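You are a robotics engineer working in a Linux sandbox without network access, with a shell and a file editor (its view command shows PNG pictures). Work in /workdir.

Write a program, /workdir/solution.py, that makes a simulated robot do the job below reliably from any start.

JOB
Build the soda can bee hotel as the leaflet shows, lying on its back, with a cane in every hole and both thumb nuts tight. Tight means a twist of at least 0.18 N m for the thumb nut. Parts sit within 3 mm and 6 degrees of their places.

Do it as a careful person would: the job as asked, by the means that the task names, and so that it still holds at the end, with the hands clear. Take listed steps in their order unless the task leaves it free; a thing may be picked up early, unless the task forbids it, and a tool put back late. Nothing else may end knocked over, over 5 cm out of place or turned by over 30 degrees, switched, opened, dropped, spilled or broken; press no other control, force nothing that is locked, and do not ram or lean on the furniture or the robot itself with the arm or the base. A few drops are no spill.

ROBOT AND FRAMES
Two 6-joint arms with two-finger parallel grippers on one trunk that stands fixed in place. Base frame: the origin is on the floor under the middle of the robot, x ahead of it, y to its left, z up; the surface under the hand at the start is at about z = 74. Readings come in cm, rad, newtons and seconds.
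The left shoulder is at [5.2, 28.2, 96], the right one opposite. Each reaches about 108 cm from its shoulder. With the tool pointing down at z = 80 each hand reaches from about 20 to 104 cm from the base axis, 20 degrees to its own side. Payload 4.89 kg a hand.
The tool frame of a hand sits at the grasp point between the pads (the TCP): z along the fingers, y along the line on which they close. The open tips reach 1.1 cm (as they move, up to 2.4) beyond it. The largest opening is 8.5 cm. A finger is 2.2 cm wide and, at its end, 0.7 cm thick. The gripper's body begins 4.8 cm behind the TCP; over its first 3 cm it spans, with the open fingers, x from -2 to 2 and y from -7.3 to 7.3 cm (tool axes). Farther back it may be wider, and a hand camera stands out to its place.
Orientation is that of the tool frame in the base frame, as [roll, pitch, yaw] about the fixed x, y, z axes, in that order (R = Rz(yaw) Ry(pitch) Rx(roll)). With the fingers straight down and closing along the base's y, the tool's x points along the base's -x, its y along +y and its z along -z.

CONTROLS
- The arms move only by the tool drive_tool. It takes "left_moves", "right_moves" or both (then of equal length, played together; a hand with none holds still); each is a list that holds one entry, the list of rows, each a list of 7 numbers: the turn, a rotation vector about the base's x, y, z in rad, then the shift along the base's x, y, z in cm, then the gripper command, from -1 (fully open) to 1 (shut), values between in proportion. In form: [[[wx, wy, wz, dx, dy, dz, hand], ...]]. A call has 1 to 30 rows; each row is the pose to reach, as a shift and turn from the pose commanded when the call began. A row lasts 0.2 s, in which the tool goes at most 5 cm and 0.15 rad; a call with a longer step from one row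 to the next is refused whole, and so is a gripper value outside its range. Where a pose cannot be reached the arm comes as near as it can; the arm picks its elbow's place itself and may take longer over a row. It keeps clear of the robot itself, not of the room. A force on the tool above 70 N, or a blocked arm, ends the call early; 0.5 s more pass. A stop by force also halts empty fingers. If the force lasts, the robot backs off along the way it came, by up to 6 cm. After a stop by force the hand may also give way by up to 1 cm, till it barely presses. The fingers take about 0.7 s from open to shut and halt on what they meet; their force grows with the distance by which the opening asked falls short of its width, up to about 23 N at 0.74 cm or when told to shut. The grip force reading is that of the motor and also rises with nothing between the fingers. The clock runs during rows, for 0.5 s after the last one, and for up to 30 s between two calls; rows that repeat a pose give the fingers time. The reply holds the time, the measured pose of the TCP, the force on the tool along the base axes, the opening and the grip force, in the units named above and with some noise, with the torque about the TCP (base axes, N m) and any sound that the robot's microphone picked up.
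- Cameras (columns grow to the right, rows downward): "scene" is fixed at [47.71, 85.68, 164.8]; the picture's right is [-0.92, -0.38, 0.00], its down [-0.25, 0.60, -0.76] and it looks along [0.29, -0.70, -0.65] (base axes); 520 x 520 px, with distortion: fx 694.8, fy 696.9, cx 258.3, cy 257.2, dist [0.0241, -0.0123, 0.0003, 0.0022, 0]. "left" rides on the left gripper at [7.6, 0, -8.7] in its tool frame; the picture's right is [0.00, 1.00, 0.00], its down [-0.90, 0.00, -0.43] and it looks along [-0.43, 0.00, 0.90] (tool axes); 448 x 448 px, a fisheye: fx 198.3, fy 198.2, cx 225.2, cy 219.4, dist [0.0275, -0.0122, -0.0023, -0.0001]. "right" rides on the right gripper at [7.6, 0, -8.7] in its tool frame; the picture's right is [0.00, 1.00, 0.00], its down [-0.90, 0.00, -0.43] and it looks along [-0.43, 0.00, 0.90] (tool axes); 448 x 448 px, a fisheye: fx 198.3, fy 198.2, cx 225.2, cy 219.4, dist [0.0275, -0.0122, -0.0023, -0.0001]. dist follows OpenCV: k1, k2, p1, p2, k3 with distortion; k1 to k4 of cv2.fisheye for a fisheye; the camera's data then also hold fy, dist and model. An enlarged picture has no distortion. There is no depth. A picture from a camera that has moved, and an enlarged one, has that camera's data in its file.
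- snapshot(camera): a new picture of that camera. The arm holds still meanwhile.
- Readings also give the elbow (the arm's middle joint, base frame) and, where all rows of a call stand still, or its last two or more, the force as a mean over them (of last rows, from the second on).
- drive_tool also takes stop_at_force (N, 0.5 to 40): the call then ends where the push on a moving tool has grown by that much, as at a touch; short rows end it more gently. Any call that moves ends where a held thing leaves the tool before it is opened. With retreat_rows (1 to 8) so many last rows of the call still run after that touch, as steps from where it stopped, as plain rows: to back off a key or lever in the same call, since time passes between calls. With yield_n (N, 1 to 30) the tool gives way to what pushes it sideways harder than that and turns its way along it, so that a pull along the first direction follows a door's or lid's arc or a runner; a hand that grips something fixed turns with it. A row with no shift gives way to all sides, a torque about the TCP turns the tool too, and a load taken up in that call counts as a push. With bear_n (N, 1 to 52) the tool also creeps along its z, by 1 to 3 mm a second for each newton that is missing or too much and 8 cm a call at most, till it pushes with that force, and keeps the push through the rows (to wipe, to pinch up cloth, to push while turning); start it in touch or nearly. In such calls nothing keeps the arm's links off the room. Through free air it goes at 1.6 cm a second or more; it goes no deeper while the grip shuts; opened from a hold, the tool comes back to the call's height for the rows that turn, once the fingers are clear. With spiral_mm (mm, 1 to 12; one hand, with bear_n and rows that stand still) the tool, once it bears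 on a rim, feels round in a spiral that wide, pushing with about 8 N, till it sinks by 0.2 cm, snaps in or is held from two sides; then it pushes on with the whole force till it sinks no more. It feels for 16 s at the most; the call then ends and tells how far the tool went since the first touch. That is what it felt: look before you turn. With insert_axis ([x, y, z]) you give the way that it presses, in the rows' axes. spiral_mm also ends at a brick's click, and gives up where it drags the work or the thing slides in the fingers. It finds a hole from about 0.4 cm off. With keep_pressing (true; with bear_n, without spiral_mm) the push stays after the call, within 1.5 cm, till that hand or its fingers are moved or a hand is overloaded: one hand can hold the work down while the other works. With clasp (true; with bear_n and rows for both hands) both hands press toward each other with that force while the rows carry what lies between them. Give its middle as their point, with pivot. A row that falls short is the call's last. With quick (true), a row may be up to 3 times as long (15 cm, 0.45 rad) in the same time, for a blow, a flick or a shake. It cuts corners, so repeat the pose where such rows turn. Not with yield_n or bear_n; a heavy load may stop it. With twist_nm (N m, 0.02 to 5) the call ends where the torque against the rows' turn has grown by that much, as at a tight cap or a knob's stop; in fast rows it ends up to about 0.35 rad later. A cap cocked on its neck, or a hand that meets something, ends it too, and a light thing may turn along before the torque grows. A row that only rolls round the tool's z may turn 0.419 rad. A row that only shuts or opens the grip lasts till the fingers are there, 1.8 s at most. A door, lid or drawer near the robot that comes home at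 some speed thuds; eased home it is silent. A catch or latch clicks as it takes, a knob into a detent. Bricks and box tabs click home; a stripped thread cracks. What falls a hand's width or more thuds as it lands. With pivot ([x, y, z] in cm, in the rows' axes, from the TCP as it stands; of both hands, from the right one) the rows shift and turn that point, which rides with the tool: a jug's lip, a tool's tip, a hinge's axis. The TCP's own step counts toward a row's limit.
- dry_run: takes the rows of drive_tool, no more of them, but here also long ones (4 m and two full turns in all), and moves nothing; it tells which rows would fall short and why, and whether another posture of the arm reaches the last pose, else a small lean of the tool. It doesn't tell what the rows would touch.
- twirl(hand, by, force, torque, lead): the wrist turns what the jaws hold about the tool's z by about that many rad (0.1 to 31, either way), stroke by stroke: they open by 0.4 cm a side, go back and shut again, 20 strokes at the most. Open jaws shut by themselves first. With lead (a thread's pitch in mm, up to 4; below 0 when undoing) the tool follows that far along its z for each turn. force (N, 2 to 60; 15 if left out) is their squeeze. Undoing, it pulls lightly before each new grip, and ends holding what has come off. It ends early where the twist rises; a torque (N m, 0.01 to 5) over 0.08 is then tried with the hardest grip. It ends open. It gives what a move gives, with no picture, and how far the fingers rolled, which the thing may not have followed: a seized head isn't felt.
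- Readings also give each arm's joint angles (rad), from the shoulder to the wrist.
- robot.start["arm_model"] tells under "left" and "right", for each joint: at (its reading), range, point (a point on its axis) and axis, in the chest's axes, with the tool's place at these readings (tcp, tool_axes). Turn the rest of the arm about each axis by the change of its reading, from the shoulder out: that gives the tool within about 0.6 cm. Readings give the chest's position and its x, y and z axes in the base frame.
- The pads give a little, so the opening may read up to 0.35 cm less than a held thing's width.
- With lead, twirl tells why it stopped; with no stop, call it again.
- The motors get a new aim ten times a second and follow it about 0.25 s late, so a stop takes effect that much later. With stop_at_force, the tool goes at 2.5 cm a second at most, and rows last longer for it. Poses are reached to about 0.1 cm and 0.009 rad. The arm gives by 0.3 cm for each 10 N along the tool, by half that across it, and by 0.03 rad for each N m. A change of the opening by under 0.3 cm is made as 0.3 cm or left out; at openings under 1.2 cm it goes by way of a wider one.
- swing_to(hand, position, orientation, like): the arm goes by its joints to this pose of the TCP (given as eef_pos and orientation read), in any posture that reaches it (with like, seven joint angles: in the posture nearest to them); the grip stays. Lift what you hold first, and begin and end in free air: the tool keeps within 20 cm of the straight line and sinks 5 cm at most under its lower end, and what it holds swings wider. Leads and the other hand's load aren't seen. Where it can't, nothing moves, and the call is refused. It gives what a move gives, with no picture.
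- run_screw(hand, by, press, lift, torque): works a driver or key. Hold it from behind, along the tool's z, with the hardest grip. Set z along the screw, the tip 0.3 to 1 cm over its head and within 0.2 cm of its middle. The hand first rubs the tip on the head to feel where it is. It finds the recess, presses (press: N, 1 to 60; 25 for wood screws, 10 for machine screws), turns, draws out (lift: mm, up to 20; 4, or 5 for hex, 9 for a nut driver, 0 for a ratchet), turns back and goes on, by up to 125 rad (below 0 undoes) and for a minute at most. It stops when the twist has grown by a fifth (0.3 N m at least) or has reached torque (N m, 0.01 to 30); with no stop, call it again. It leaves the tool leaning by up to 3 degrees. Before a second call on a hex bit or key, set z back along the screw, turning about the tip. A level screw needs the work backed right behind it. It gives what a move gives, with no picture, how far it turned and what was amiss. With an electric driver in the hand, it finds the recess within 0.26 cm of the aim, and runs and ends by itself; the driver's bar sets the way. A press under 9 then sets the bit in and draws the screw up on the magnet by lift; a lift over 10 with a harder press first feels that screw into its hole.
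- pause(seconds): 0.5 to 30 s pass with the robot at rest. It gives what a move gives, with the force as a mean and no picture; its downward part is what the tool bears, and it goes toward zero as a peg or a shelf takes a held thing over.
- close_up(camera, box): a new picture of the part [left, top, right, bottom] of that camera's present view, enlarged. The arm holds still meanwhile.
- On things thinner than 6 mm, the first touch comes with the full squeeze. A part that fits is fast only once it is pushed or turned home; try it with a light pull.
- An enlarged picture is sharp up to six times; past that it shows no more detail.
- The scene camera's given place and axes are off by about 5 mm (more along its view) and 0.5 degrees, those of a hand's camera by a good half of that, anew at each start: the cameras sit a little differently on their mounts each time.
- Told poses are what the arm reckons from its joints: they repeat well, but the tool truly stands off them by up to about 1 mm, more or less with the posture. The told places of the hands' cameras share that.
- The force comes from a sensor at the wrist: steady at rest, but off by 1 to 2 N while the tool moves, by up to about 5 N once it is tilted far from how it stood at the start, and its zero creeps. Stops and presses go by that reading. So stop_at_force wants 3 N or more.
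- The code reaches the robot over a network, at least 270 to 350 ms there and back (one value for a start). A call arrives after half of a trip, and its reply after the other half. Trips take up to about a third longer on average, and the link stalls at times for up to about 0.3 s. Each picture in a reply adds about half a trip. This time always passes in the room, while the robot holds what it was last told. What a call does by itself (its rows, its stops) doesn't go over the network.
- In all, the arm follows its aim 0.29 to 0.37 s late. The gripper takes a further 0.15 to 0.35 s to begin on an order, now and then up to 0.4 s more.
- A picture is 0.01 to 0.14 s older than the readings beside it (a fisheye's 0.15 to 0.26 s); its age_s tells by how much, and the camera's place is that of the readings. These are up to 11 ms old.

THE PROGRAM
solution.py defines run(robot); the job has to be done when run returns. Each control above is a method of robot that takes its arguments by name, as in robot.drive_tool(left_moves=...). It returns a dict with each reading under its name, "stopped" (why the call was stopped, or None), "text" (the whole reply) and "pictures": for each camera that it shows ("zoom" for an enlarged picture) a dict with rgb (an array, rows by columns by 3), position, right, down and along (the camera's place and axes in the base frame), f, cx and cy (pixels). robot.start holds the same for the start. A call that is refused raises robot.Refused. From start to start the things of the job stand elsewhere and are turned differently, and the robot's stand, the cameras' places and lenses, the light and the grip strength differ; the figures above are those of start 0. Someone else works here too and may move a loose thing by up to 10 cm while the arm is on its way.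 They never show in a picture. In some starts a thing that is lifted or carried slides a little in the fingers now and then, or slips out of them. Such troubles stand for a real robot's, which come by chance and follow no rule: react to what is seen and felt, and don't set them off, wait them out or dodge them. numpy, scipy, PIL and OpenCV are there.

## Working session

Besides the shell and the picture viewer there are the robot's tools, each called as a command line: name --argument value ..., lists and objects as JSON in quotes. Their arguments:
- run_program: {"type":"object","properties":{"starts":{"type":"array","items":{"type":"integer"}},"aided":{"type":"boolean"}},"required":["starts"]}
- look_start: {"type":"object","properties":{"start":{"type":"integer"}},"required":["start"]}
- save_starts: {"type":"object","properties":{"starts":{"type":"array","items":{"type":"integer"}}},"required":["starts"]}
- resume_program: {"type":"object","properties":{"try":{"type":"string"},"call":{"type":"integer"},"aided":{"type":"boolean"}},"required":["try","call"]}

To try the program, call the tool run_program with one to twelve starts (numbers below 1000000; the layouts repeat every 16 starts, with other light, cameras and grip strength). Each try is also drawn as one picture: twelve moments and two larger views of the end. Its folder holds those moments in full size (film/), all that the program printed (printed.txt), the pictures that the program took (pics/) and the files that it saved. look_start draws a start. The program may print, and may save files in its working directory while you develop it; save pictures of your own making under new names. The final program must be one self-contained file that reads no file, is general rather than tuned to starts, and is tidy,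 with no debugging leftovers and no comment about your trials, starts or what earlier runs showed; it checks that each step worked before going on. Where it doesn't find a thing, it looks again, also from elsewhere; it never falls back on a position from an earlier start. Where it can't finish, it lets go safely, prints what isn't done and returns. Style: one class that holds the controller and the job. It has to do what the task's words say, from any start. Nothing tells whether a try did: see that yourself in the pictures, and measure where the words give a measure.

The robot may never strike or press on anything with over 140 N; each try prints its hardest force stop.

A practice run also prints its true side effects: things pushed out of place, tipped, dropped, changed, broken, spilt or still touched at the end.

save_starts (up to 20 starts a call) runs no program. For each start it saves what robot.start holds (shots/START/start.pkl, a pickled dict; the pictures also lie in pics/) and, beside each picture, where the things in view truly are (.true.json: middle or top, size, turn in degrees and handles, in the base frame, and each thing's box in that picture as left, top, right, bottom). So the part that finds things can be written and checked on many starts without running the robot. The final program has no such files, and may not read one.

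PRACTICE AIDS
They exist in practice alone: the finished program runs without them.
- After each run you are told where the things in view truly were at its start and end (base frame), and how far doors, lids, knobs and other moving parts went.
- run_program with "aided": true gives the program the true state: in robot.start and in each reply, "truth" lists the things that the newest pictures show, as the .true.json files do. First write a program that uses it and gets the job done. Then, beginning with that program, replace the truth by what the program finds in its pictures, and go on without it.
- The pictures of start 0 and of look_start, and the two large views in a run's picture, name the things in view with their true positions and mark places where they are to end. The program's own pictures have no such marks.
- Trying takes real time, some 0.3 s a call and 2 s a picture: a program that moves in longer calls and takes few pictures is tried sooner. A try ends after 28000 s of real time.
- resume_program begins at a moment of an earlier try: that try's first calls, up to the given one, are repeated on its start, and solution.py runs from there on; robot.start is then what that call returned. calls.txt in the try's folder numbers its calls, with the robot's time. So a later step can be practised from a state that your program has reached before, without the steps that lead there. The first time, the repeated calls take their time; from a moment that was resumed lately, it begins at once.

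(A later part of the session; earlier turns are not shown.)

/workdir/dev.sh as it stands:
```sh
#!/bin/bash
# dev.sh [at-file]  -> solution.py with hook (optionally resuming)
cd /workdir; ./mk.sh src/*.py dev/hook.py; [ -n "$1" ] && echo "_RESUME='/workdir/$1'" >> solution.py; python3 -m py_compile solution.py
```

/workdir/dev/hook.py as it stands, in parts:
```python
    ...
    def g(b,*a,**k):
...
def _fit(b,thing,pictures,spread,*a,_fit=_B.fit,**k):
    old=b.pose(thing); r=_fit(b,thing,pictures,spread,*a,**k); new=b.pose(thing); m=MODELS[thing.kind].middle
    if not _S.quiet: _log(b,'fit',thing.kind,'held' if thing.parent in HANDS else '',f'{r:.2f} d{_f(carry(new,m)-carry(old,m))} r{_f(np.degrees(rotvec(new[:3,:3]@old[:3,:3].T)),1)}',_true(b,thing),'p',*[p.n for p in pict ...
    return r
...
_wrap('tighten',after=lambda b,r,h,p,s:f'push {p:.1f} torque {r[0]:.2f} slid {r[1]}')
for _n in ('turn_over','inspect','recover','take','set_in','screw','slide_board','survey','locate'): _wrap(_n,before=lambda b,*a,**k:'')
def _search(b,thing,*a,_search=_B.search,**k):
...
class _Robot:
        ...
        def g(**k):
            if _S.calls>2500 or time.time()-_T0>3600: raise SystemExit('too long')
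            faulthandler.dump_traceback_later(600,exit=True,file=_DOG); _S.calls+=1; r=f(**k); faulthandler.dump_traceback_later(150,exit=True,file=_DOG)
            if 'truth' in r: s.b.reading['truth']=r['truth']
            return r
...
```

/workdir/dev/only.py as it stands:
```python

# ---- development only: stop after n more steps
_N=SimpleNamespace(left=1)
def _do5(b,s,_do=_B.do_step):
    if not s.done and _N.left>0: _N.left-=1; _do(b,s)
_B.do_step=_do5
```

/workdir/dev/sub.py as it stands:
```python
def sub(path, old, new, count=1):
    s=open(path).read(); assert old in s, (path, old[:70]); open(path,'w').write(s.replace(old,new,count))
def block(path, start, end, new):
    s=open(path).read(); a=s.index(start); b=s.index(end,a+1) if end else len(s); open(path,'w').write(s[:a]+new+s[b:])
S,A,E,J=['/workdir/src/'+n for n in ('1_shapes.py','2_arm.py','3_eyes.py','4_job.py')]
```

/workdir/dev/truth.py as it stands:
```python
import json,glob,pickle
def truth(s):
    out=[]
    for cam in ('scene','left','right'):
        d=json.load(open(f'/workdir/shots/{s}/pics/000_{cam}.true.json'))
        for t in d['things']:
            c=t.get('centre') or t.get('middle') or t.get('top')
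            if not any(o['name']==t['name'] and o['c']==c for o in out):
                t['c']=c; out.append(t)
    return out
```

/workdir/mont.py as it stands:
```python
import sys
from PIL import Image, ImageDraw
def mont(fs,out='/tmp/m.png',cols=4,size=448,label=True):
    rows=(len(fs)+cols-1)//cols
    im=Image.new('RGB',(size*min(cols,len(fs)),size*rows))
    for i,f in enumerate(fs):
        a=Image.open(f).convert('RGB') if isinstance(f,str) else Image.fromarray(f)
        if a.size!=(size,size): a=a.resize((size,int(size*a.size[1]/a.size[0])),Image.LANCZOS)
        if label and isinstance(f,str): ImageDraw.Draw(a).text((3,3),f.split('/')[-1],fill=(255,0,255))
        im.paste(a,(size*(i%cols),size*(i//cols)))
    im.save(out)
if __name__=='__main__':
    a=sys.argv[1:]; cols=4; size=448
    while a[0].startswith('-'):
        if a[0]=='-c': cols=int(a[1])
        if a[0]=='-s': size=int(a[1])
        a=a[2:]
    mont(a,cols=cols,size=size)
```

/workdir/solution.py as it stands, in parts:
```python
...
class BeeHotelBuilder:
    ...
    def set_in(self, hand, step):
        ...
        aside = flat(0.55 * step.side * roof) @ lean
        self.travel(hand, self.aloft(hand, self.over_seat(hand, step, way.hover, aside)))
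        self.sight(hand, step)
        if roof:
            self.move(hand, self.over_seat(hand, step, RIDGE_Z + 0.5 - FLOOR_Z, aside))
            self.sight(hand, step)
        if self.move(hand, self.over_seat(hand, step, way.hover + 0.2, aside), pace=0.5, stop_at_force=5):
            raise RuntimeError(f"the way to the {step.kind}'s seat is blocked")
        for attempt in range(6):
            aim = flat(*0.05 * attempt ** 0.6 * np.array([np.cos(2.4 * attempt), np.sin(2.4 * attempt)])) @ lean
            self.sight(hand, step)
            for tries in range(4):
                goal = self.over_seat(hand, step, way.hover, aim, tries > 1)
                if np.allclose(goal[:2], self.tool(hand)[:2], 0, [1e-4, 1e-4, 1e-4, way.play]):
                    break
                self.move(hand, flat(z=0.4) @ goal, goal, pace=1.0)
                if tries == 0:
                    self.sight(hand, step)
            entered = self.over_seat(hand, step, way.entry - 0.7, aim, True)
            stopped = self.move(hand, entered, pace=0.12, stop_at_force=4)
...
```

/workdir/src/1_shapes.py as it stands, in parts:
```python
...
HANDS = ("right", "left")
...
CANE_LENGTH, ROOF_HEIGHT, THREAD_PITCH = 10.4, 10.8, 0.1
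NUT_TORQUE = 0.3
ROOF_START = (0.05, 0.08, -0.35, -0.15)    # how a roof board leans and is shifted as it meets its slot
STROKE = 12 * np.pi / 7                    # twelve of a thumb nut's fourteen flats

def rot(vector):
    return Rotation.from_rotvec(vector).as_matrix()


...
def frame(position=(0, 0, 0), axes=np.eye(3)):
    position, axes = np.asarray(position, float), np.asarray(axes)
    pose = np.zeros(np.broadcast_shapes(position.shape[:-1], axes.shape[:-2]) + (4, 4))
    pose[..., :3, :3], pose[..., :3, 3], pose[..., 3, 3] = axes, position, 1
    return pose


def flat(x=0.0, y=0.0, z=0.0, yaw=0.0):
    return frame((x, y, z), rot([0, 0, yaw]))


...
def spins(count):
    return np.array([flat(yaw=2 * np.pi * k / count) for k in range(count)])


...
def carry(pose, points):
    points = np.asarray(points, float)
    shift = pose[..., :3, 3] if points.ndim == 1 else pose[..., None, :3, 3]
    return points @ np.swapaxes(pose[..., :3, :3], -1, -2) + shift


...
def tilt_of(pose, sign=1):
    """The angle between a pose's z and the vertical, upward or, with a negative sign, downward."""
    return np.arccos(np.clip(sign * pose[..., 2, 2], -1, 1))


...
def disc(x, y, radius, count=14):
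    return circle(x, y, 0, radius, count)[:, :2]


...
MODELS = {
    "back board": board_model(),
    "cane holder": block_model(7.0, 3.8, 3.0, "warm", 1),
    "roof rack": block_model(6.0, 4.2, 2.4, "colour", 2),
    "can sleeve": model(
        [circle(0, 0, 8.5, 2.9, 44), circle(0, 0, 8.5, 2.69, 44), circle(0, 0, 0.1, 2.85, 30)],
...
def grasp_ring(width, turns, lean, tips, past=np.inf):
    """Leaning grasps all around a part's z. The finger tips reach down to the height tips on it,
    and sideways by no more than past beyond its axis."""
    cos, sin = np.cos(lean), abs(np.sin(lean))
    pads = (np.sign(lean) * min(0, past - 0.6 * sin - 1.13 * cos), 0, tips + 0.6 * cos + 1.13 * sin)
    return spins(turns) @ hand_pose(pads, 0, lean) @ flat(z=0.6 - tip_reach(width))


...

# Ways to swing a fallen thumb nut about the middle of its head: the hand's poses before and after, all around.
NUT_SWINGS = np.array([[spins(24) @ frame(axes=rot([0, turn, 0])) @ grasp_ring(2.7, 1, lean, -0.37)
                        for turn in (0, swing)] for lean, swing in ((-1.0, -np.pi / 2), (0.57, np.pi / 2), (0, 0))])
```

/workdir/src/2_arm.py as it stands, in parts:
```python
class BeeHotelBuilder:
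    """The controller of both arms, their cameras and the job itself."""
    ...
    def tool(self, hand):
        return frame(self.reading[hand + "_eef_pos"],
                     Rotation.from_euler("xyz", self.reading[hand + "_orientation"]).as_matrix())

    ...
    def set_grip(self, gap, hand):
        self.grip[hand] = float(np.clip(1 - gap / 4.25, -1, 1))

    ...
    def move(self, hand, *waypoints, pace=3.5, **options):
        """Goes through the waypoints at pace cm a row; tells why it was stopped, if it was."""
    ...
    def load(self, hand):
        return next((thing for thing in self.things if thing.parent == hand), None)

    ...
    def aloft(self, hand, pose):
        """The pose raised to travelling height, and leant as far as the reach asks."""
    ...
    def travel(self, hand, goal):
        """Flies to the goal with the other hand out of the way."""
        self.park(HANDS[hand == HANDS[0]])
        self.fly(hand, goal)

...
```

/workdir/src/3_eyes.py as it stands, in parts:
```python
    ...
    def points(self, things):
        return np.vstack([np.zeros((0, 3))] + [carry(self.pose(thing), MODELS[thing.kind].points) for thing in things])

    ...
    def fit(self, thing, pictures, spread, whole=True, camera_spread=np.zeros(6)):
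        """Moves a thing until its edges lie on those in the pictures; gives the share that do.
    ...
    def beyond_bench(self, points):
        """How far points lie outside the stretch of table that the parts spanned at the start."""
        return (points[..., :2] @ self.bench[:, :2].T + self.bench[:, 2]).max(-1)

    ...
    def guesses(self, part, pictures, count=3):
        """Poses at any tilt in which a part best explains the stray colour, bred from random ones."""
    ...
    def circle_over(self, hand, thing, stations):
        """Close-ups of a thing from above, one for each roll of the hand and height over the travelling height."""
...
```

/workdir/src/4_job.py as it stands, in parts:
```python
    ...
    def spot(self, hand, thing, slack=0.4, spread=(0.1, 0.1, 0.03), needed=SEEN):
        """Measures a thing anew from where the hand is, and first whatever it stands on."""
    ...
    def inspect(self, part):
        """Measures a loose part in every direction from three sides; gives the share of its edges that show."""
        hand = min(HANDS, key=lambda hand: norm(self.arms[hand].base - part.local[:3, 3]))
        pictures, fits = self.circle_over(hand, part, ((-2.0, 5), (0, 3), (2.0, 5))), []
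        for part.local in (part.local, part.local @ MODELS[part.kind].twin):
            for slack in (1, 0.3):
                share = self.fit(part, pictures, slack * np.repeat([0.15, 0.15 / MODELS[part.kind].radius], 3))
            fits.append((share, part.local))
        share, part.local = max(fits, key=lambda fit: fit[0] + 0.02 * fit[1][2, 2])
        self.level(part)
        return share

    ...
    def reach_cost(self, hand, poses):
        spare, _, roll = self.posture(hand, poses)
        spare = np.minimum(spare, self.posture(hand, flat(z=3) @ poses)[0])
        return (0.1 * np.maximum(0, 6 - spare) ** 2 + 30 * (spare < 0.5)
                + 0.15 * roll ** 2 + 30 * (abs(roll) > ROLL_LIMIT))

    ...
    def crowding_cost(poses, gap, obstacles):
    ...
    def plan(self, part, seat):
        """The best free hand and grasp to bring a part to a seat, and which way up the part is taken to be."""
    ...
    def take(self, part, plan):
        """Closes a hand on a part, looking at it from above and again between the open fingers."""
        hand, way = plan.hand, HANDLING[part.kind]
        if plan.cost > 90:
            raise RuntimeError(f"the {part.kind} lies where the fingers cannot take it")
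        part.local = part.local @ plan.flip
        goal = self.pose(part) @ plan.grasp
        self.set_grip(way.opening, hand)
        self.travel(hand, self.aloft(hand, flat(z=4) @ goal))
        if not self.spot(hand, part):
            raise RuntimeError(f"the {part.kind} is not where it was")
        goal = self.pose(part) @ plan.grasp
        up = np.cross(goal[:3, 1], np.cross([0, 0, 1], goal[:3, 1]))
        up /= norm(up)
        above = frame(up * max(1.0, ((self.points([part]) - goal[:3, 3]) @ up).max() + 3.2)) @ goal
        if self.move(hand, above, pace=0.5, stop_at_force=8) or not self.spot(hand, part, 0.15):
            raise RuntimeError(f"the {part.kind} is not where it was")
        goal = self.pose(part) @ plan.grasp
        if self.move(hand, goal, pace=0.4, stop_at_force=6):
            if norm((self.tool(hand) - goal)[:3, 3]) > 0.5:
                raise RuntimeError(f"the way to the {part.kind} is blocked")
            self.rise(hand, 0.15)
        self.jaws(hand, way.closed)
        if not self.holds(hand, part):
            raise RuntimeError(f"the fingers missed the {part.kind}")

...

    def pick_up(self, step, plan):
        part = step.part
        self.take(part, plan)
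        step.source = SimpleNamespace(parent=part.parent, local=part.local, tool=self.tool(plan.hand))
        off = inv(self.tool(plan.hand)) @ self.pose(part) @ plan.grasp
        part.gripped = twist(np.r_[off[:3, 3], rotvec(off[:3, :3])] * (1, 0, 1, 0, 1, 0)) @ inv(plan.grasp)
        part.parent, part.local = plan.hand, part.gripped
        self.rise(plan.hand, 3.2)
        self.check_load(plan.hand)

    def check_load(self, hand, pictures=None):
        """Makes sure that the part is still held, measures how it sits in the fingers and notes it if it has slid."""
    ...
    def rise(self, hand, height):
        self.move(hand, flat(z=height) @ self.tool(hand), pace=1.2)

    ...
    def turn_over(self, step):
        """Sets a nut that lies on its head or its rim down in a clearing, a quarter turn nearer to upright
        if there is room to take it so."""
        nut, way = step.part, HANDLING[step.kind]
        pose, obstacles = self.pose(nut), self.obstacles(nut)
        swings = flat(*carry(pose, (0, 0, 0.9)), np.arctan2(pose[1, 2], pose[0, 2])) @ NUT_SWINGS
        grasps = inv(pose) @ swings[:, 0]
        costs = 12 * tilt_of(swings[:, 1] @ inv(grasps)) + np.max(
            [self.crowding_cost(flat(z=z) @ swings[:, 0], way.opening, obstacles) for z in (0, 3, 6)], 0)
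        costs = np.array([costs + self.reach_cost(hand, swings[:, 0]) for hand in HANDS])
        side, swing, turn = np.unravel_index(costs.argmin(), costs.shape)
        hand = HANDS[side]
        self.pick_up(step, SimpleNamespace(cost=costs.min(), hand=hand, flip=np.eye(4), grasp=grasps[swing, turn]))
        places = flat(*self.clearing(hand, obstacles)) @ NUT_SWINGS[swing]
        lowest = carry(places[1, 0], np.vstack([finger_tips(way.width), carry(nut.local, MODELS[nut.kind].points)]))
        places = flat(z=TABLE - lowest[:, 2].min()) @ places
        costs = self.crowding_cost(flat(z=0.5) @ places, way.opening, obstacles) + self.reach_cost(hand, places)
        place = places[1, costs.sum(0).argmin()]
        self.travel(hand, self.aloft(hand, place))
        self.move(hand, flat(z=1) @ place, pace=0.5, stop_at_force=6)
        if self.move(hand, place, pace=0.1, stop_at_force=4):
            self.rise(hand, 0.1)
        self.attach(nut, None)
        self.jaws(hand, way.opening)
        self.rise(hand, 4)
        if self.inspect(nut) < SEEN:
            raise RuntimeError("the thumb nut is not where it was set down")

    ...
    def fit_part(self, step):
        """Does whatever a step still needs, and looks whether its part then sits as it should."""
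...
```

```bash
cd /workdir; for k in "face plate" "thumb nut"; do for r in runs/020_* runs/023_* runs/027_* runs/029_*; do awk "/TROUBLE|DROP/{exit} /plan $k/" $r/log.txt; done | grep -o "cost [0-9.]*" | cut -d' ' -f2 | sort -n | tail -4 | paste -sd' '; done
for r in runs/020_* runs/023_* runs/027_*; do grep "plan thumb nut" $r/log.txt; done | grep -o "cost [0-9.]*" | cut -d' ' -f2 | sort -n | tail -12 | paste -sd' '
python3 - <<'E'
exec(open('/workdir/dev/sub.py').read())
s=open(S).read()
s=s[:s.index("\n# Ways to swing")]+'''
# How a fallen thumb nut can rest: upright, on its head, or on its rim facing any way.
NUT_RESTS = np.vstack([frame(axes=rot([[0, 0, 0], [np.pi, 0, 0]])), spins(12) @ frame(axes=rot([0, np.pi / 2, 0]))])
# Ways to swing it about the middle of its head: the hand's poses before and after, all around.
NUT_SWINGS = np.array([[spins(24) @ frame(axes=rot([0, turn, 0])) @ grasp_ring(2.7, 1, lean, -0.37)
                        for turn in (0, swing)] for lean, swing in ((-1.0, -np.pi / 2), (0.57, np.pi / 2), (0, 0))])
'''
open(S,'w').write(s)
sub(S,"NUT_TORQUE = 0.3\n","NUT_TORQUE = 0.3\nCRAMPED = 16                               # the cost of a plan that would not go without a bump\n")
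sub(J,'''        pictures, fits = self.circle_over(hand, part, ((-2.0, 5), (0, 3), (2.0, 5))), []
        for part.local in (part.local, part.local @ MODELS[part.kind].twin):
            for slack in (1, 0.3):
                share = self.fit(part, pictures, slack * np.repeat([0.15, 0.15 / MODELS[part.kind].radius], 3))
''','''        pictures, shape = self.circle_over(hand, part, ((-2.0, 5), (0, 3), (2.0, 5))), MODELS[part.kind]
        poses, fits = [part.local, part.local @ shape.twin], []
        if part.kind == "thumb nut":
            middle = carry(self.guesses(part, pictures, 1)[0], shape.middle)
            poses += list(frame(middle) @ NUT_RESTS @ frame(-shape.middle))
        for part.local in poses:
            for slack in (1, 0.3):
                share = self.fit(part, pictures, slack * np.repeat([0.15, 0.15 / shape.radius], 3))
''')
sub(J,'''        if self.move(hand, above, pace=0.5, stop_at_force=8) or not self.spot(hand, part, 0.15):
            raise RuntimeError(f"the {part.kind} is not where it was")
''','''        if self.move(hand, above, pace=0.5, stop_at_force=8):
            raise RuntimeError(f"the way to the {part.kind} is blocked")
        if not self.spot(hand, part, 0.15):
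            raise RuntimeError(f"the {part.kind} is not where it was")
''')
sub(J,'''    def pick_up(self, step, plan):
        part = step.part
''','''    def draw_clear(self, part):
        """Draws a part into the open under the tips of the shut fingers; tells whether there was room to."""
        pose, shape, obstacles = self.pose(part), MODELS[part.kind], self.obstacles(part)
        body, middle = self.points([part]), carry(pose, shape.middle)
        fence = KDTree(obstacles[obstacles[:, 2] > body[:, 2].min() + 0.5, :2])
        paths = np.linspace(0, 1, 6)[:, None] * np.c_[disc(0, 0, 6, 24), np.zeros(24)][:, None]
        room = fence.query((paths[:, :, None] + body)[..., :2])[0].min(-1).clip(0, 4)
        path = middle + paths[np.argmax((np.log(room + 0.1) - self.beyond_bench(middle + paths).clip(0)).sum(1))]
        poses = frame(path)[:, None, None] @ [grasp_ring(0, 24, lean, 0.6) for lean in (0, -0.4, 0.4)]
        costs = self.crowding_cost(poses, 0, obstacles) + tilt_of(poses, -1)
        costs = np.array([(costs + self.reach_cost(hand, poses)).max(0) for hand in HANDS])
        if costs.min() > CRAMPED:
            return False
        side, lean, turn = np.unravel_index(costs.argmin(), costs.shape)
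        hand, start = HANDS[side], poses[0, lean, turn]
        self.set_grip(0, hand)
        self.travel(hand, self.aloft(hand, flat(z=4) @ start))
        self.move(hand, flat(z=-0.6) @ start, pace=0.3, stop_at_force=4)
        if norm((self.tool(hand) - start)[:3, 3]) < 2.5:
            self.move(hand, frame(path[-1] - middle) @ self.tool(hand), pace=0.3, bear_n=6, insert_axis=[0, 0, -1])
        self.rise(hand, 4)
        return True

    def pick_up(self, step, plan):
        part = step.part
        if plan.cost > CRAMPED and part.kind in ("face plate", "thumb nut") and self.draw_clear(part):
            raise RuntimeError(f"the {part.kind} lay too close to other things to be taken")
''')
sub(J,'''        costs = 12 * tilt_of(swings[:, 1] @ inv(grasps)) + np.max(
            [self.crowding_cost(flat(z=z) @ swings[:, 0], way.opening, obstacles) for z in (0, 3, 6)], 0)
        costs = np.array([costs + self.reach_cost(hand, swings[:, 0]) for hand in HANDS])
        side, swing, turn = np.unravel_index(costs.argmin(), costs.shape)
        hand = HANDS[side]
        self.pick_up(step, SimpleNamespace(cost=costs.min(), hand=hand, flip=np.eye(4), grasp=grasps[swing, turn]))
''','''        costs = np.max([self.crowding_cost(flat(z=z) @ swings[:, 0], way.opening, obstacles) for z in (0, 3, 6)], 0)
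        costs = np.array([costs + self.reach_cost(hand, swings[:, 0]) for hand in HANDS])
        best = np.unravel_index(np.argmin(costs + 12 * tilt_of(swings[:, 1] @ inv(grasps))), costs.shape)
        hand, swing = HANDS[best[0]], best[1]
        self.pick_up(step, SimpleNamespace(cost=costs[best], hand=hand, flip=np.eye(4), grasp=grasps[best[1:]]))
''')
sub(J,'''        self.travel(hand, self.aloft(hand, place))
        self.move(hand, flat(z=1) @ place, pace=0.5, stop_at_force=6)
''','''        self.travel(hand, self.aloft(hand, place))
        self.check_load(hand)
        self.move(hand, flat(z=1) @ place, pace=0.5, stop_at_force=6)
''')
E
sed -i "s/for _n in ('turn_over',/for _n in ('draw_clear','turn_over',/" dev/hook.py
cat > dev/t_drag.py <<'E'
exec(open('/workdir/dev/off.py').read())
np.set_printoptions(precision=2,suppress=True)
class Stop(Exception): pass
for f in sys.argv[1:]:
    d=pickle.load(open('runs/'+f,'rb')); b=BeeHotelBuilder.__new__(BeeHotelBuilder); b.__dict__.update(d['state'])
    s=next(s for s in b.steps if not s.done); print('==',f,s.kind,carry(b.pose(s.part),MODELS[s.kind].middle),np.degrees(tilt_of(b.pose(s.part))))
    def mv(h,g,**k):
        print('  move',h,g[:3,3],'z',g[:3,2],'y',g[:3,1],k); b.reading[h+'_eef_pos']=g[:3,3]; b.reading[h+'_orientation']=Rotation.from_matrix(g[:3,:3]).as_euler('xyz')
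    def take(p,plan): print('  take cost',plan.cost,plan.hand,(b.pose(p)@plan.flip@plan.grasp)[:3,2]); raise Stop
    b.move=b.travel=mv; b.take=take; t0=time.time()
    try: b.fit_part(s)
    except (Stop,RuntimeError) as e: print('  ',e,round(time.time()-t0,1))
E
timeout 200 python3 dev/t_drag.py 029_start13/at99.pkl 029_start2/at205.pkl 025_start5/at122.pkl 029_start2/at309.pkl 025_start11/at274.pkl 029_start5/at218.pkl 029_start8/at239.pkl
```

```text
2.6 2.7 9.2 16.0
1.4 1.5 1.7 1.7
1.6 1.7 1.7 1.7 1.9 2.0 2.2 167.4 171.1 171.2 171.5 172.5
== 029_start13/at99.pkl face plate [ 78.59 -24.48  74.62] 0.0
  move right [ 78.59 -24.48  89.18] z [ 0.  0. -1.] y [0.26 0.97 0.  ] {}
  move right [ 78.59 -24.48  77.09] z [ 0.  0. -1.] y [0.26 0.97 0.  ] {'pace': 0.3, 'stop_at_force': 4}
  move right [ 72.8  -22.93  77.09] z [ 0.  0. -1.] y [0.26 0.97 0.  ] {'pace': 0.3, 'bear_n': 6, 'insert_axis': [0, 0, -1]}
  move right [ 72.8  -22.93  81.09] z [ 0.  0. -1.] y [0.26 0.97 0.  ] {'pace': 1.2}
   the face plate lay too close to other things to be taken 0.4
== 029_start2/at205.pkl face plate [81.6   4.23 77.49] 3.8378487387900444
  move left [81.6   4.23 89.18] z [ 0.  0. -1.] y [ 1. -0.  0.] {}
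  move left [81.6   4.23 79.96] z [ 0.  0. -1.] y [ 1. -0.  0.] {'pace': 0.3, 'stop_at_force': 4}
  move left [75.6   4.23 79.96] z [ 0. -0. -1.] y [ 1. -0.  0.] {'pace': 0.3, 'bear_n': 6, 'insert_axis': [0, 0, -1]}
  move left [75.6   4.23 83.96] z [ 0. -0. -1.] y [ 1. -0.  0.] {'pace': 1.2}
   the face plate lay too close to other things to be taken 0.3
== 025_start5/at122.pkl face plate [ 78.16 -11.26  79.86] 113.26697533421996
  move right [ 77.53 -11.62  89.53] z [ 0.34  0.19 -0.92] y [-0.5   0.87  0.  ] {}
  move right [ 77.53 -11.62  82.58] z [ 0.34  0.19 -0.92] y [-0.5   0.87  0.  ] {'pace': 0.3, 'stop_at_force': 4}
  move right [ 75.97 -17.42  82.58] z [ 0.34  0.19 -0.92] y [-0.5   0.87  0.  ] {'pace': 0.3, 'bear_n': 6, 'insert_axis': [0, 0, -1]}
  move right [ 75.97 -17.42  86.58] z [ 0.34  0.19 -0.92] y [-0.5   0.87  0.  ] {'pace': 1.2}
   the face plate lay too close to other things to be taken 0.2
== 029_start2/at309.pkl thumb nut [ 74.   -34.12  75.4 ] 90.37937857302255
  move right [ 74.   -33.39  89.53] z [-0.   -0.39 -0.92] y [-1.  0.  0.] {}
  move right [ 74.   -33.39  78.11] z [-0.   -0.39 -0.92] y [-1.  0.  0.] {'pace': 0.3, 'stop_at_force': 4}
  move right [ 74.   -27.39  78.11] z [-0.   -0.39 -0.92] y [-1.  0.  0.] {'pace': 0.3, 'bear_n': 6, 'insert_axis': [0, 0, -1]}
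  move right [ 74.   -27.39  82.11] z [-0.   -0.39 -0.92] y [-1.  0.  0.] {'pace': 1.2}
   the thumb nut lay too close to other things to be taken 0.3
== 025_start11/at274.pkl thumb nut [69.3  -1.92 74.62] 178.17321874639265
  take cost 0.11779320208135337 right [ 0.16 -0.83 -0.54]
    0.1
== 029_start5/at218.pkl thumb nut [66.08  2.94 74.65] 179.0855401093495
  take cost 0.018278291715499637 right [ 0.38  0.39 -0.84]
    0.1
== 029_start8/at239.pkl thumb nut [ 83.05 -19.62  74.7 ] 8.537736462515939e-07
  take cost 15.076723992473537 right [ 0.  0. -1.]
    0.0
```

```bash
cd /workdir; for r in runs/020_* runs/023_* runs/027_* runs/029_*; do awk "/TROUBLE|DROP/{exit} /plan face plate/{print FILENAME, \$0}" $r/log.txt; done | awk '{for(i=1;i<=NF;i++) if($i=="cost" && $(i+1)>4) print}' | cut -c1-170; cat dev/t_plan.py | head -30
```

```text
runs/020_start12/log.txt  137.3 c65    plan face plate right cost 9.2 lean 23
runs/023_start28/log.txt  138.1 c67    plan face plate right cost 16.0 lean 17
exec(open('/workdir/dev/off.py').read())
np.set_printoptions(precision=1,suppress=True,linewidth=200)
for f in sys.argv[1:]:
    d=pickle.load(open('/workdir/runs/'+f,'rb')); b=BeeHotelBuilder.__new__(BeeHotelBuilder); b.__dict__.update(d['state'])
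    step=[s for s in b.steps if not s.done][0]; part=step.part; seat=b.pose(step.on)@step.seat
    way,pose=HANDLING[part.kind],b.pose(part); obstacles=b.obstacles(part); grasps=way.all_grasps
    leans,release=-np.arcsin(grasps[...,2,0]),release_height(way,grasps); places=seat@grasps
    eye=carry(grasps,b.mount['right'][:3,3])[...,2]
    print(f,part.kind,pose[:3,:3].round(2).tolist()); print('lean ',leans[:,0]); print('eye  ',eye[:,0])
    print('place crowd',b.crowding_cost(places,way.width+1,obstacles).T)
    for h in HANDS: print('place reach',h,b.reach_cost(h,places).T)
    for flip in (np.eye(4),MODELS[part.kind].flip):
        picks=pose@flip@grasps
        print('tilt',tilt_of(picks,-1).T); print('crowd',np.max([b.crowding_cost(flat(z=z)@picks,way.opening,obstacles) for z in (0,3,6)],0).T)
        for h in HANDS: print('reach',h,b.reach_cost(h,picks).T)
```

```bash
cd /workdir; python3 - <<'E'
exec(open('/workdir/dev/sub.py').read())
sub(S,"CRAMPED = 16 ","CRAMPED = 17 ")
sub(J,'''        if plan.cost > CRAMPED and part.kind in ("face plate", "thumb nut") and self.draw_clear(part):''','''        if step.attempt and plan.cost > CRAMPED and part.kind in ("face plate", "thumb nut") and self.draw_clear(part):''')
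sub(J,'''        for attempt in range(6):
            try:
                if attempt:
''','''        for step.attempt in range(7):
            try:
                if step.attempt:
''')
E
cat >> dev/only.py <<'E'
def _fit5(b,s,_fit=_B.fit_part):
    s.attempt=max(1,s.attempt); _N.fits+=1
    if _N.fits>3: raise ValueError('enough')
    _fit(b,s)
_N.fits=0; _B.fit_part=_fit5
def _find5(b,s,p,_find=_B.find_again):
    _N.finds+=1
    if _N.finds>3: raise ValueError('enough')
    return _find(b,s,p)
_N.finds=0; _B.find_again=_find5
E
./dev.sh runs/029_start13/at99.pkl; cat dev/only.py >> solution.py; python3 -m py_compile solution.py
```

```text
(no output)
```

resume_program --try "029_start13" --call 99 --aided true

```text
start 13: the program ran to its end; ended at 345 s after 55 calls; force stops 0; side effects: none; picture: runs/030_start13/film.png
truly, at the start (base frame, cm): back board middle [79.9, -3.9, 80.2], turned -13.0 degrees; lined can sleeve middle [71.0, 23.1, 78.2], turned 68.0 degrees; drilled face plate middle [76.1, -24.8, 74.6], turned -84.0 degrees; roof board middle [83.7, -26.8, 79.9], turned -92.0 degrees; roof board middle [88.7, -26.9, 79.9], turned -92.0 degrees; bamboo cane middle [81.2, 24.1, 79.7], turned -96.0 degrees; bamboo cane middle [80.9, 20.6, 79.7], turned -96.0 degrees; bamboo cane middle [80.5, 17.1, 79.7], turned -96.0 degrees; bamboo cane middle [80.2, 13.6, 79.7], turned -96.0 degrees; bamboo cane middle [85.0, 22.0, 79.7], turned -96.0 degrees; bamboo cane middle [84.7, 18.5, 79.7], turned -96.0 degrees; bamboo cane middle [84.3, 15.0, 79.7], turned -96.0 degrees; thumb nut middle [66.0, -27.6, 74.7], turned 158.0 degrees; thumb nut middle [63.1, -1.6, 74.7], turned 72.0 degrees; address label middle [69.5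, -46.5, 81.5], turned -90.0 degrees; cane holder middle [82.7, 18.7, 75.5], turned -96.0 degrees
truly, at the end (base frame, cm): back board middle [79.9, -3.9, 80.2], turned -13.0 degrees; lined can sleeve middle [78.9, -7.8, 79.7], turned 40.0 degrees; drilled face plate middle [78.9, -7.8, 84.6], turned 167.0 degrees; roof board middle [83.7, -26.8, 79.9], turned -92.0 degrees; roof board middle [88.7, -26.9, 79.9], turned -92.0 degrees; bamboo cane middle [81.2, 24.1, 79.7], turned -96.0 degrees; bamboo cane middle [80.9, 20.6, 79.7], turned -96.0 degrees; bamboo cane middle [80.5, 17.1, 79.7], turned -96.0 degrees; bamboo cane middle [80.2, 13.6, 79.7], turned -96.0 degrees; bamboo cane middle [85.0, 22.0, 79.7], turned -96.0 degrees; bamboo cane middle [84.7, 18.5, 79.7], turned -96.0 degrees; bamboo cane middle [84.3, 15.0, 79.7], turned -96.0 degrees; thumb nut middle [66.0, -27.6, 74.7], turned 158.0 degrees; thumb nut middle [63.1, -1.6, 74.7], turned 72.0 degrees; address label middle [69.5, -46.5, 81.5], turned -90.0 degrees; label feeder middle [72.1, -46.5, 77.7], turned -90.0 degrees
TROUBLE 104 the face plate lay too close to other things to be taken
the face plate lay too close to other things to be taken
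the bee hotel is built
done 2 cpu 8
```

```bash
cd /workdir; cut -c1-170 runs/030_start13/log.txt | head -50
```

```text
 217.6 c99   fit_part == face plate
 217.6 c99    plan face plate right cost 26.8 lean 11 at[-0.3 0.0 2.4] flip False toolz[-0.01 0.20 -0.98]
 217.6 c99    draw_clear 
 233.8 c102    move r at[78.64 -24.47 77.54] F[-0.1 0.4 0.8] Mz0.02 gap0.00 q6 0.32 off[0.05 0.01 0.45] 0.2deg stopped in row 12 (right hand): the force on the t
 241.6 c104    move r at[72.79 -22.89 81.22] F[-0.4 0.3 -0.3] Mz0.01 gap0.00 q6 0.34 off[-0.17 0.02 -0.29] 0.2deg 
 241.6 c104   !! TROUBLE fit_part the face plate lay too close to other things to be taken
 241.6 c104  recover 
 243.3 c105   jaws 1.0 r at[72.79 -22.89 81.21] F[-0.2 0.2 -0.4] Mz0.01 gap0.99 q6 0.34 f0.0
 245.5 c106   survey 
 265.1 c119   fit back board  0.70 d[0.01 -0.00 -0.01] r[-0.0 0.0 -0.0] err[0.08 0.10 -0.06] tilt0 p 107 108 110
 265.1 c119   fit roof rack  0.73 d[-0.00 -0.00 -0.01] r[-0.0 0.0 0.0]  p 107 108 110
 265.1 c119   fit cane holder  0.80 d[-0.01 0.01 -0.00] r[0.0 0.0 -0.0]  p 107 108 110
 265.1 c119   fit thumb nut  0.77 d[-0.00 0.01 0.00] r[0.0 0.0 -0.0] err[-0.09 -0.09 -0.11] tilt0 p 107 108 110
 265.1 c119   fit thumb nut  0.71 d[0.00 -0.00 -0.01] r[-0.0 0.0 -0.0] err[-0.10 -0.08 -0.13] tilt0 p 107 108 110
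 265.1 c119   search face plate True [73.5 -23.1 73.9] err[-0.17 -0.12 -0.06] tilt180
 265.1 c119   fit face plate  0.26 d[-0.06 -0.11 -0.24] r[-0.3 0.1 -0.6] err[5.31 15.19 9.73] tilt180 p 107 108 110
 265.1 c119   fit face plate  0.21 d[0.03 0.04 -0.01] r[0.4 0.0 -1.1] err[2.38 -1.70 -0.04] tilt180 p 107 108 110
 265.1 c119   fit face plate  0.81 d[0.03 -0.01 -0.09] r[-0.0 0.2 0.0] err[-0.15 -0.13 -0.15] tilt180 p 107 108 110
 265.1 c119   fit face plate  0.84 d[0.10 -0.50 -0.50] r[2.2 2.3 2.0] err[-0.04 -0.12 -0.18] tilt180 p 107 108 110
 265.1 c119   fit face plate  0.65 d[0.42 -0.44 -1.61] r[-2.2 -2.0 1.8] err[-0.12 -0.11 -0.01] tilt180 p 107 108 110
 265.1 c119   fit face plate  0.51 d[0.16 0.42 0.30] r[-9.8 1.5 -10.3] err[24.81 -1.43 4.75] tilt180 p 107 108 110
 265.1 c119   inspect 
 289.9 c126    fit face plate  0.95 d[0.03 0.05 0.12] r[-0.1 0.2 0.2] err[-0.12 -0.08 -0.03] tilt180 p 121 123 125
 289.9 c126    fit face plate  0.94 d[-0.00 0.00 0.00] r[-0.0 0.0 0.0] err[-0.12 -0.08 -0.03] tilt180 p 121 123 125
 289.9 c126    fit face plate  0.90 d[0.04 0.05 0.11] r[-0.2 -0.1 0.2] err[-0.11 -0.08 0.01] tilt180 p 121 123 125
 289.9 c126    fit face plate  0.90 d[-0.00 -0.00 -0.00] r[-0.0 -0.0 0.0] err[-0.11 -0.08 0.01] tilt180 p 121 123 125
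 289.9 c126   misfit face plate 36.31
 289.9 c126   find_again True None at[73.6 -23.1 74.6] axis[0.00 0.00 1.00] err[-0.12 -0.08 0.00] tilt180
 289.9 c126  fit_part == face plate
 289.9 c126   plan face plate right cost 1.0 lean 11 at[-0.3 0.0 2.4] flip False toolz[-0.01 0.20 -0.98]
 289.9 c126   take 
 293.4 c128    fit face plate  0.98 d[0.01 0.02 -0.05] r[-0.0 0.0 -0.1] err[-0.10 -0.06 -0.05] tilt180 p 127
 300.0 c129    move r at[73.64 -23.31 78.39] F[0.0 0.0 -0.3] Mz0.03 gap8.03 q6 -1.61 off[0.03 0.02 0.04] 0.3deg 
 300.0 c130    fit face plate  0.87 d[-0.01 0.04 -0.06] r[-0.0 -0.0 -0.0] err[-0.11 -0.02 -0.06] tilt180 p 129
 303.2 c131    move r at[73.61 -23.30 76.26] F[-0.2 -0.1 -0.3] Mz0.04 gap8.03 q6 -1.60 off[0.01 -0.00 -0.04] 0.3deg 
 304.9 c132    jaws 4.8 r at[73.61 -23.32 76.27] F[0.0 -0.1 0.0] Mz0.03 gap6.00 q6 -1.60 f36.8
 307.2 c134   fit face plate held 0.82 d[0.04 0.09 0.02] r[-0.2 -0.0 0.2] err[-0.07 0.07 -0.03] tilt180 p 133
 307.2 c134   fit face plate held 0.84 d[0.04 0.11 0.02] r[-0.2 -0.0 0.3] err[-0.07 0.08 -0.03] tilt180 p 133
 307.2 c134   set_in 
 313.9 c137    fit face plate held 0.90 d[0.07 -0.06 0.04] r[-0.1 0.2 0.4] err[-0.00 -0.02 -0.06] tilt180 p 135 136
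 313.9 c137    fit face plate held 0.90 d[0.07 -0.06 0.04] r[0.1 0.3 0.3] err[-0.01 -0.02 -0.05] tilt180 p 135 136
 313.9 c137    fit back board  0.93 d[-0.17 -0.13 -0.04] r[-0.0 -0.0 0.0] err[-0.09 -0.03 -0.07] tilt0 p 135 136
 317.4 c138    move r at[78.50 -7.71 89.19] F[0.7 0.0 0.1] Mz0.01 gap6.00 q6 0.53 off[-0.04 -0.02 0.09] 0.0deg 
 317.4 c140    fit face plate held 0.92 d[0.07 -0.06 0.04] r[0.1 0.3 0.3] err[-0.04 -0.04 -0.00] tilt180 p 138 139
 317.4 c140    fit face plate held 0.91 d[0.07 -0.06 0.03] r[0.0 0.3 0.3] err[-0.03 -0.04 -0.01] tilt180 p 138 139
 317.4 c140    fit back board  0.91 d[0.00 0.02 -0.03] r[-0.0 -0.0 0.1] err[-0.09 -0.01 -0.06] tilt0 p 138 139
 320.6 c143    fit face plate held 0.92 d[0.07 -0.06 0.04] r[-0.1 0.3 0.4] err[-0.08 -0.04 -0.03] tilt180 p 141 142
 320.6 c143    fit face plate held 0.93 d[0.07 -0.06 0.04] r[0.0 0.3 0.3] err[-0.08 -0.04 -0.03] tilt180 p 141 142
 320.6 c143    fit back board  0.92 d[-0.00 0.02 -0.03] r[-0.0 0.0 0.0] err[-0.09 0.01 -0.06] tilt0 p 141 142
 327.2 c145    move r at[78.57 -7.68 87.89] F[0.3 0.1 0.4] Mz0.01 gap6.00 q6 0.53 off[0.02 -0.02 -0.02] 0.0deg 
```

```bash
cd /workdir; cat mk.sh; ls bak; ls runs; wc -l src/*.py
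```

```text
#!/bin/bash
cat "$@" > /workdir/solution.py
solution_026.py
src_023
src_026
002_start3
003_start3
004_start10
005_start10
006_start10
007_start10
008_start1
009_start9
010_start1
010_start9
011_start10
012_start3
013_start2
014_start10
015_start10
016_start10
017_start1
017_start10
017_start3
017_start9
018_start1
018_start10
018_start3
018_start9
019_start0
019_start1
019_start10
019_start2
019_start3
019_start4
019_start5
019_start6
020_start11
020_start12
020_start13
020_start14
020_start15
020_start16
020_start17
020_start18
020_start19
020_start20
020_start7
020_start8
021_start14
021_start21
021_start22
021_start23
021_start24
021_start25
021_start26
021_start27
022_start14
022_start16
022_start20
022_start27
022_start28
022_start29
022_start30
022_start31
023_start27
023_start28
023_start29
023_start32
023_start33
023_start34
023_start35
023_start36
023_start37
023_start38
023_start41
023_start42
024_start0
024_start1
024_start2
024_start3
024_start4
024_start5
025_start11
025_start14
025_start4
025_start5
025_start6
025_start7
025_start8
025_start9
026_start39
026_start40
026_start43
026_start44
026_start45
026_start46
026_start47
026_start48
026_start49
026_start50
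026_start51
026_start52
027_start16
027_start17
027_start19
027_start21
027_start22
027_start25
027_start26
027_start31
028_start25
029_start0
029_start1
029_start10
029_start11
029_start13
029_start2
029_start3
029_start4
029_start5
029_start6
029_start7
029_start8
030_start13
  328 src/1_shapes.py
  149 src/2_arm.py
  395 src/3_eyes.py
  624 src/4_job.py
 1496 total
```

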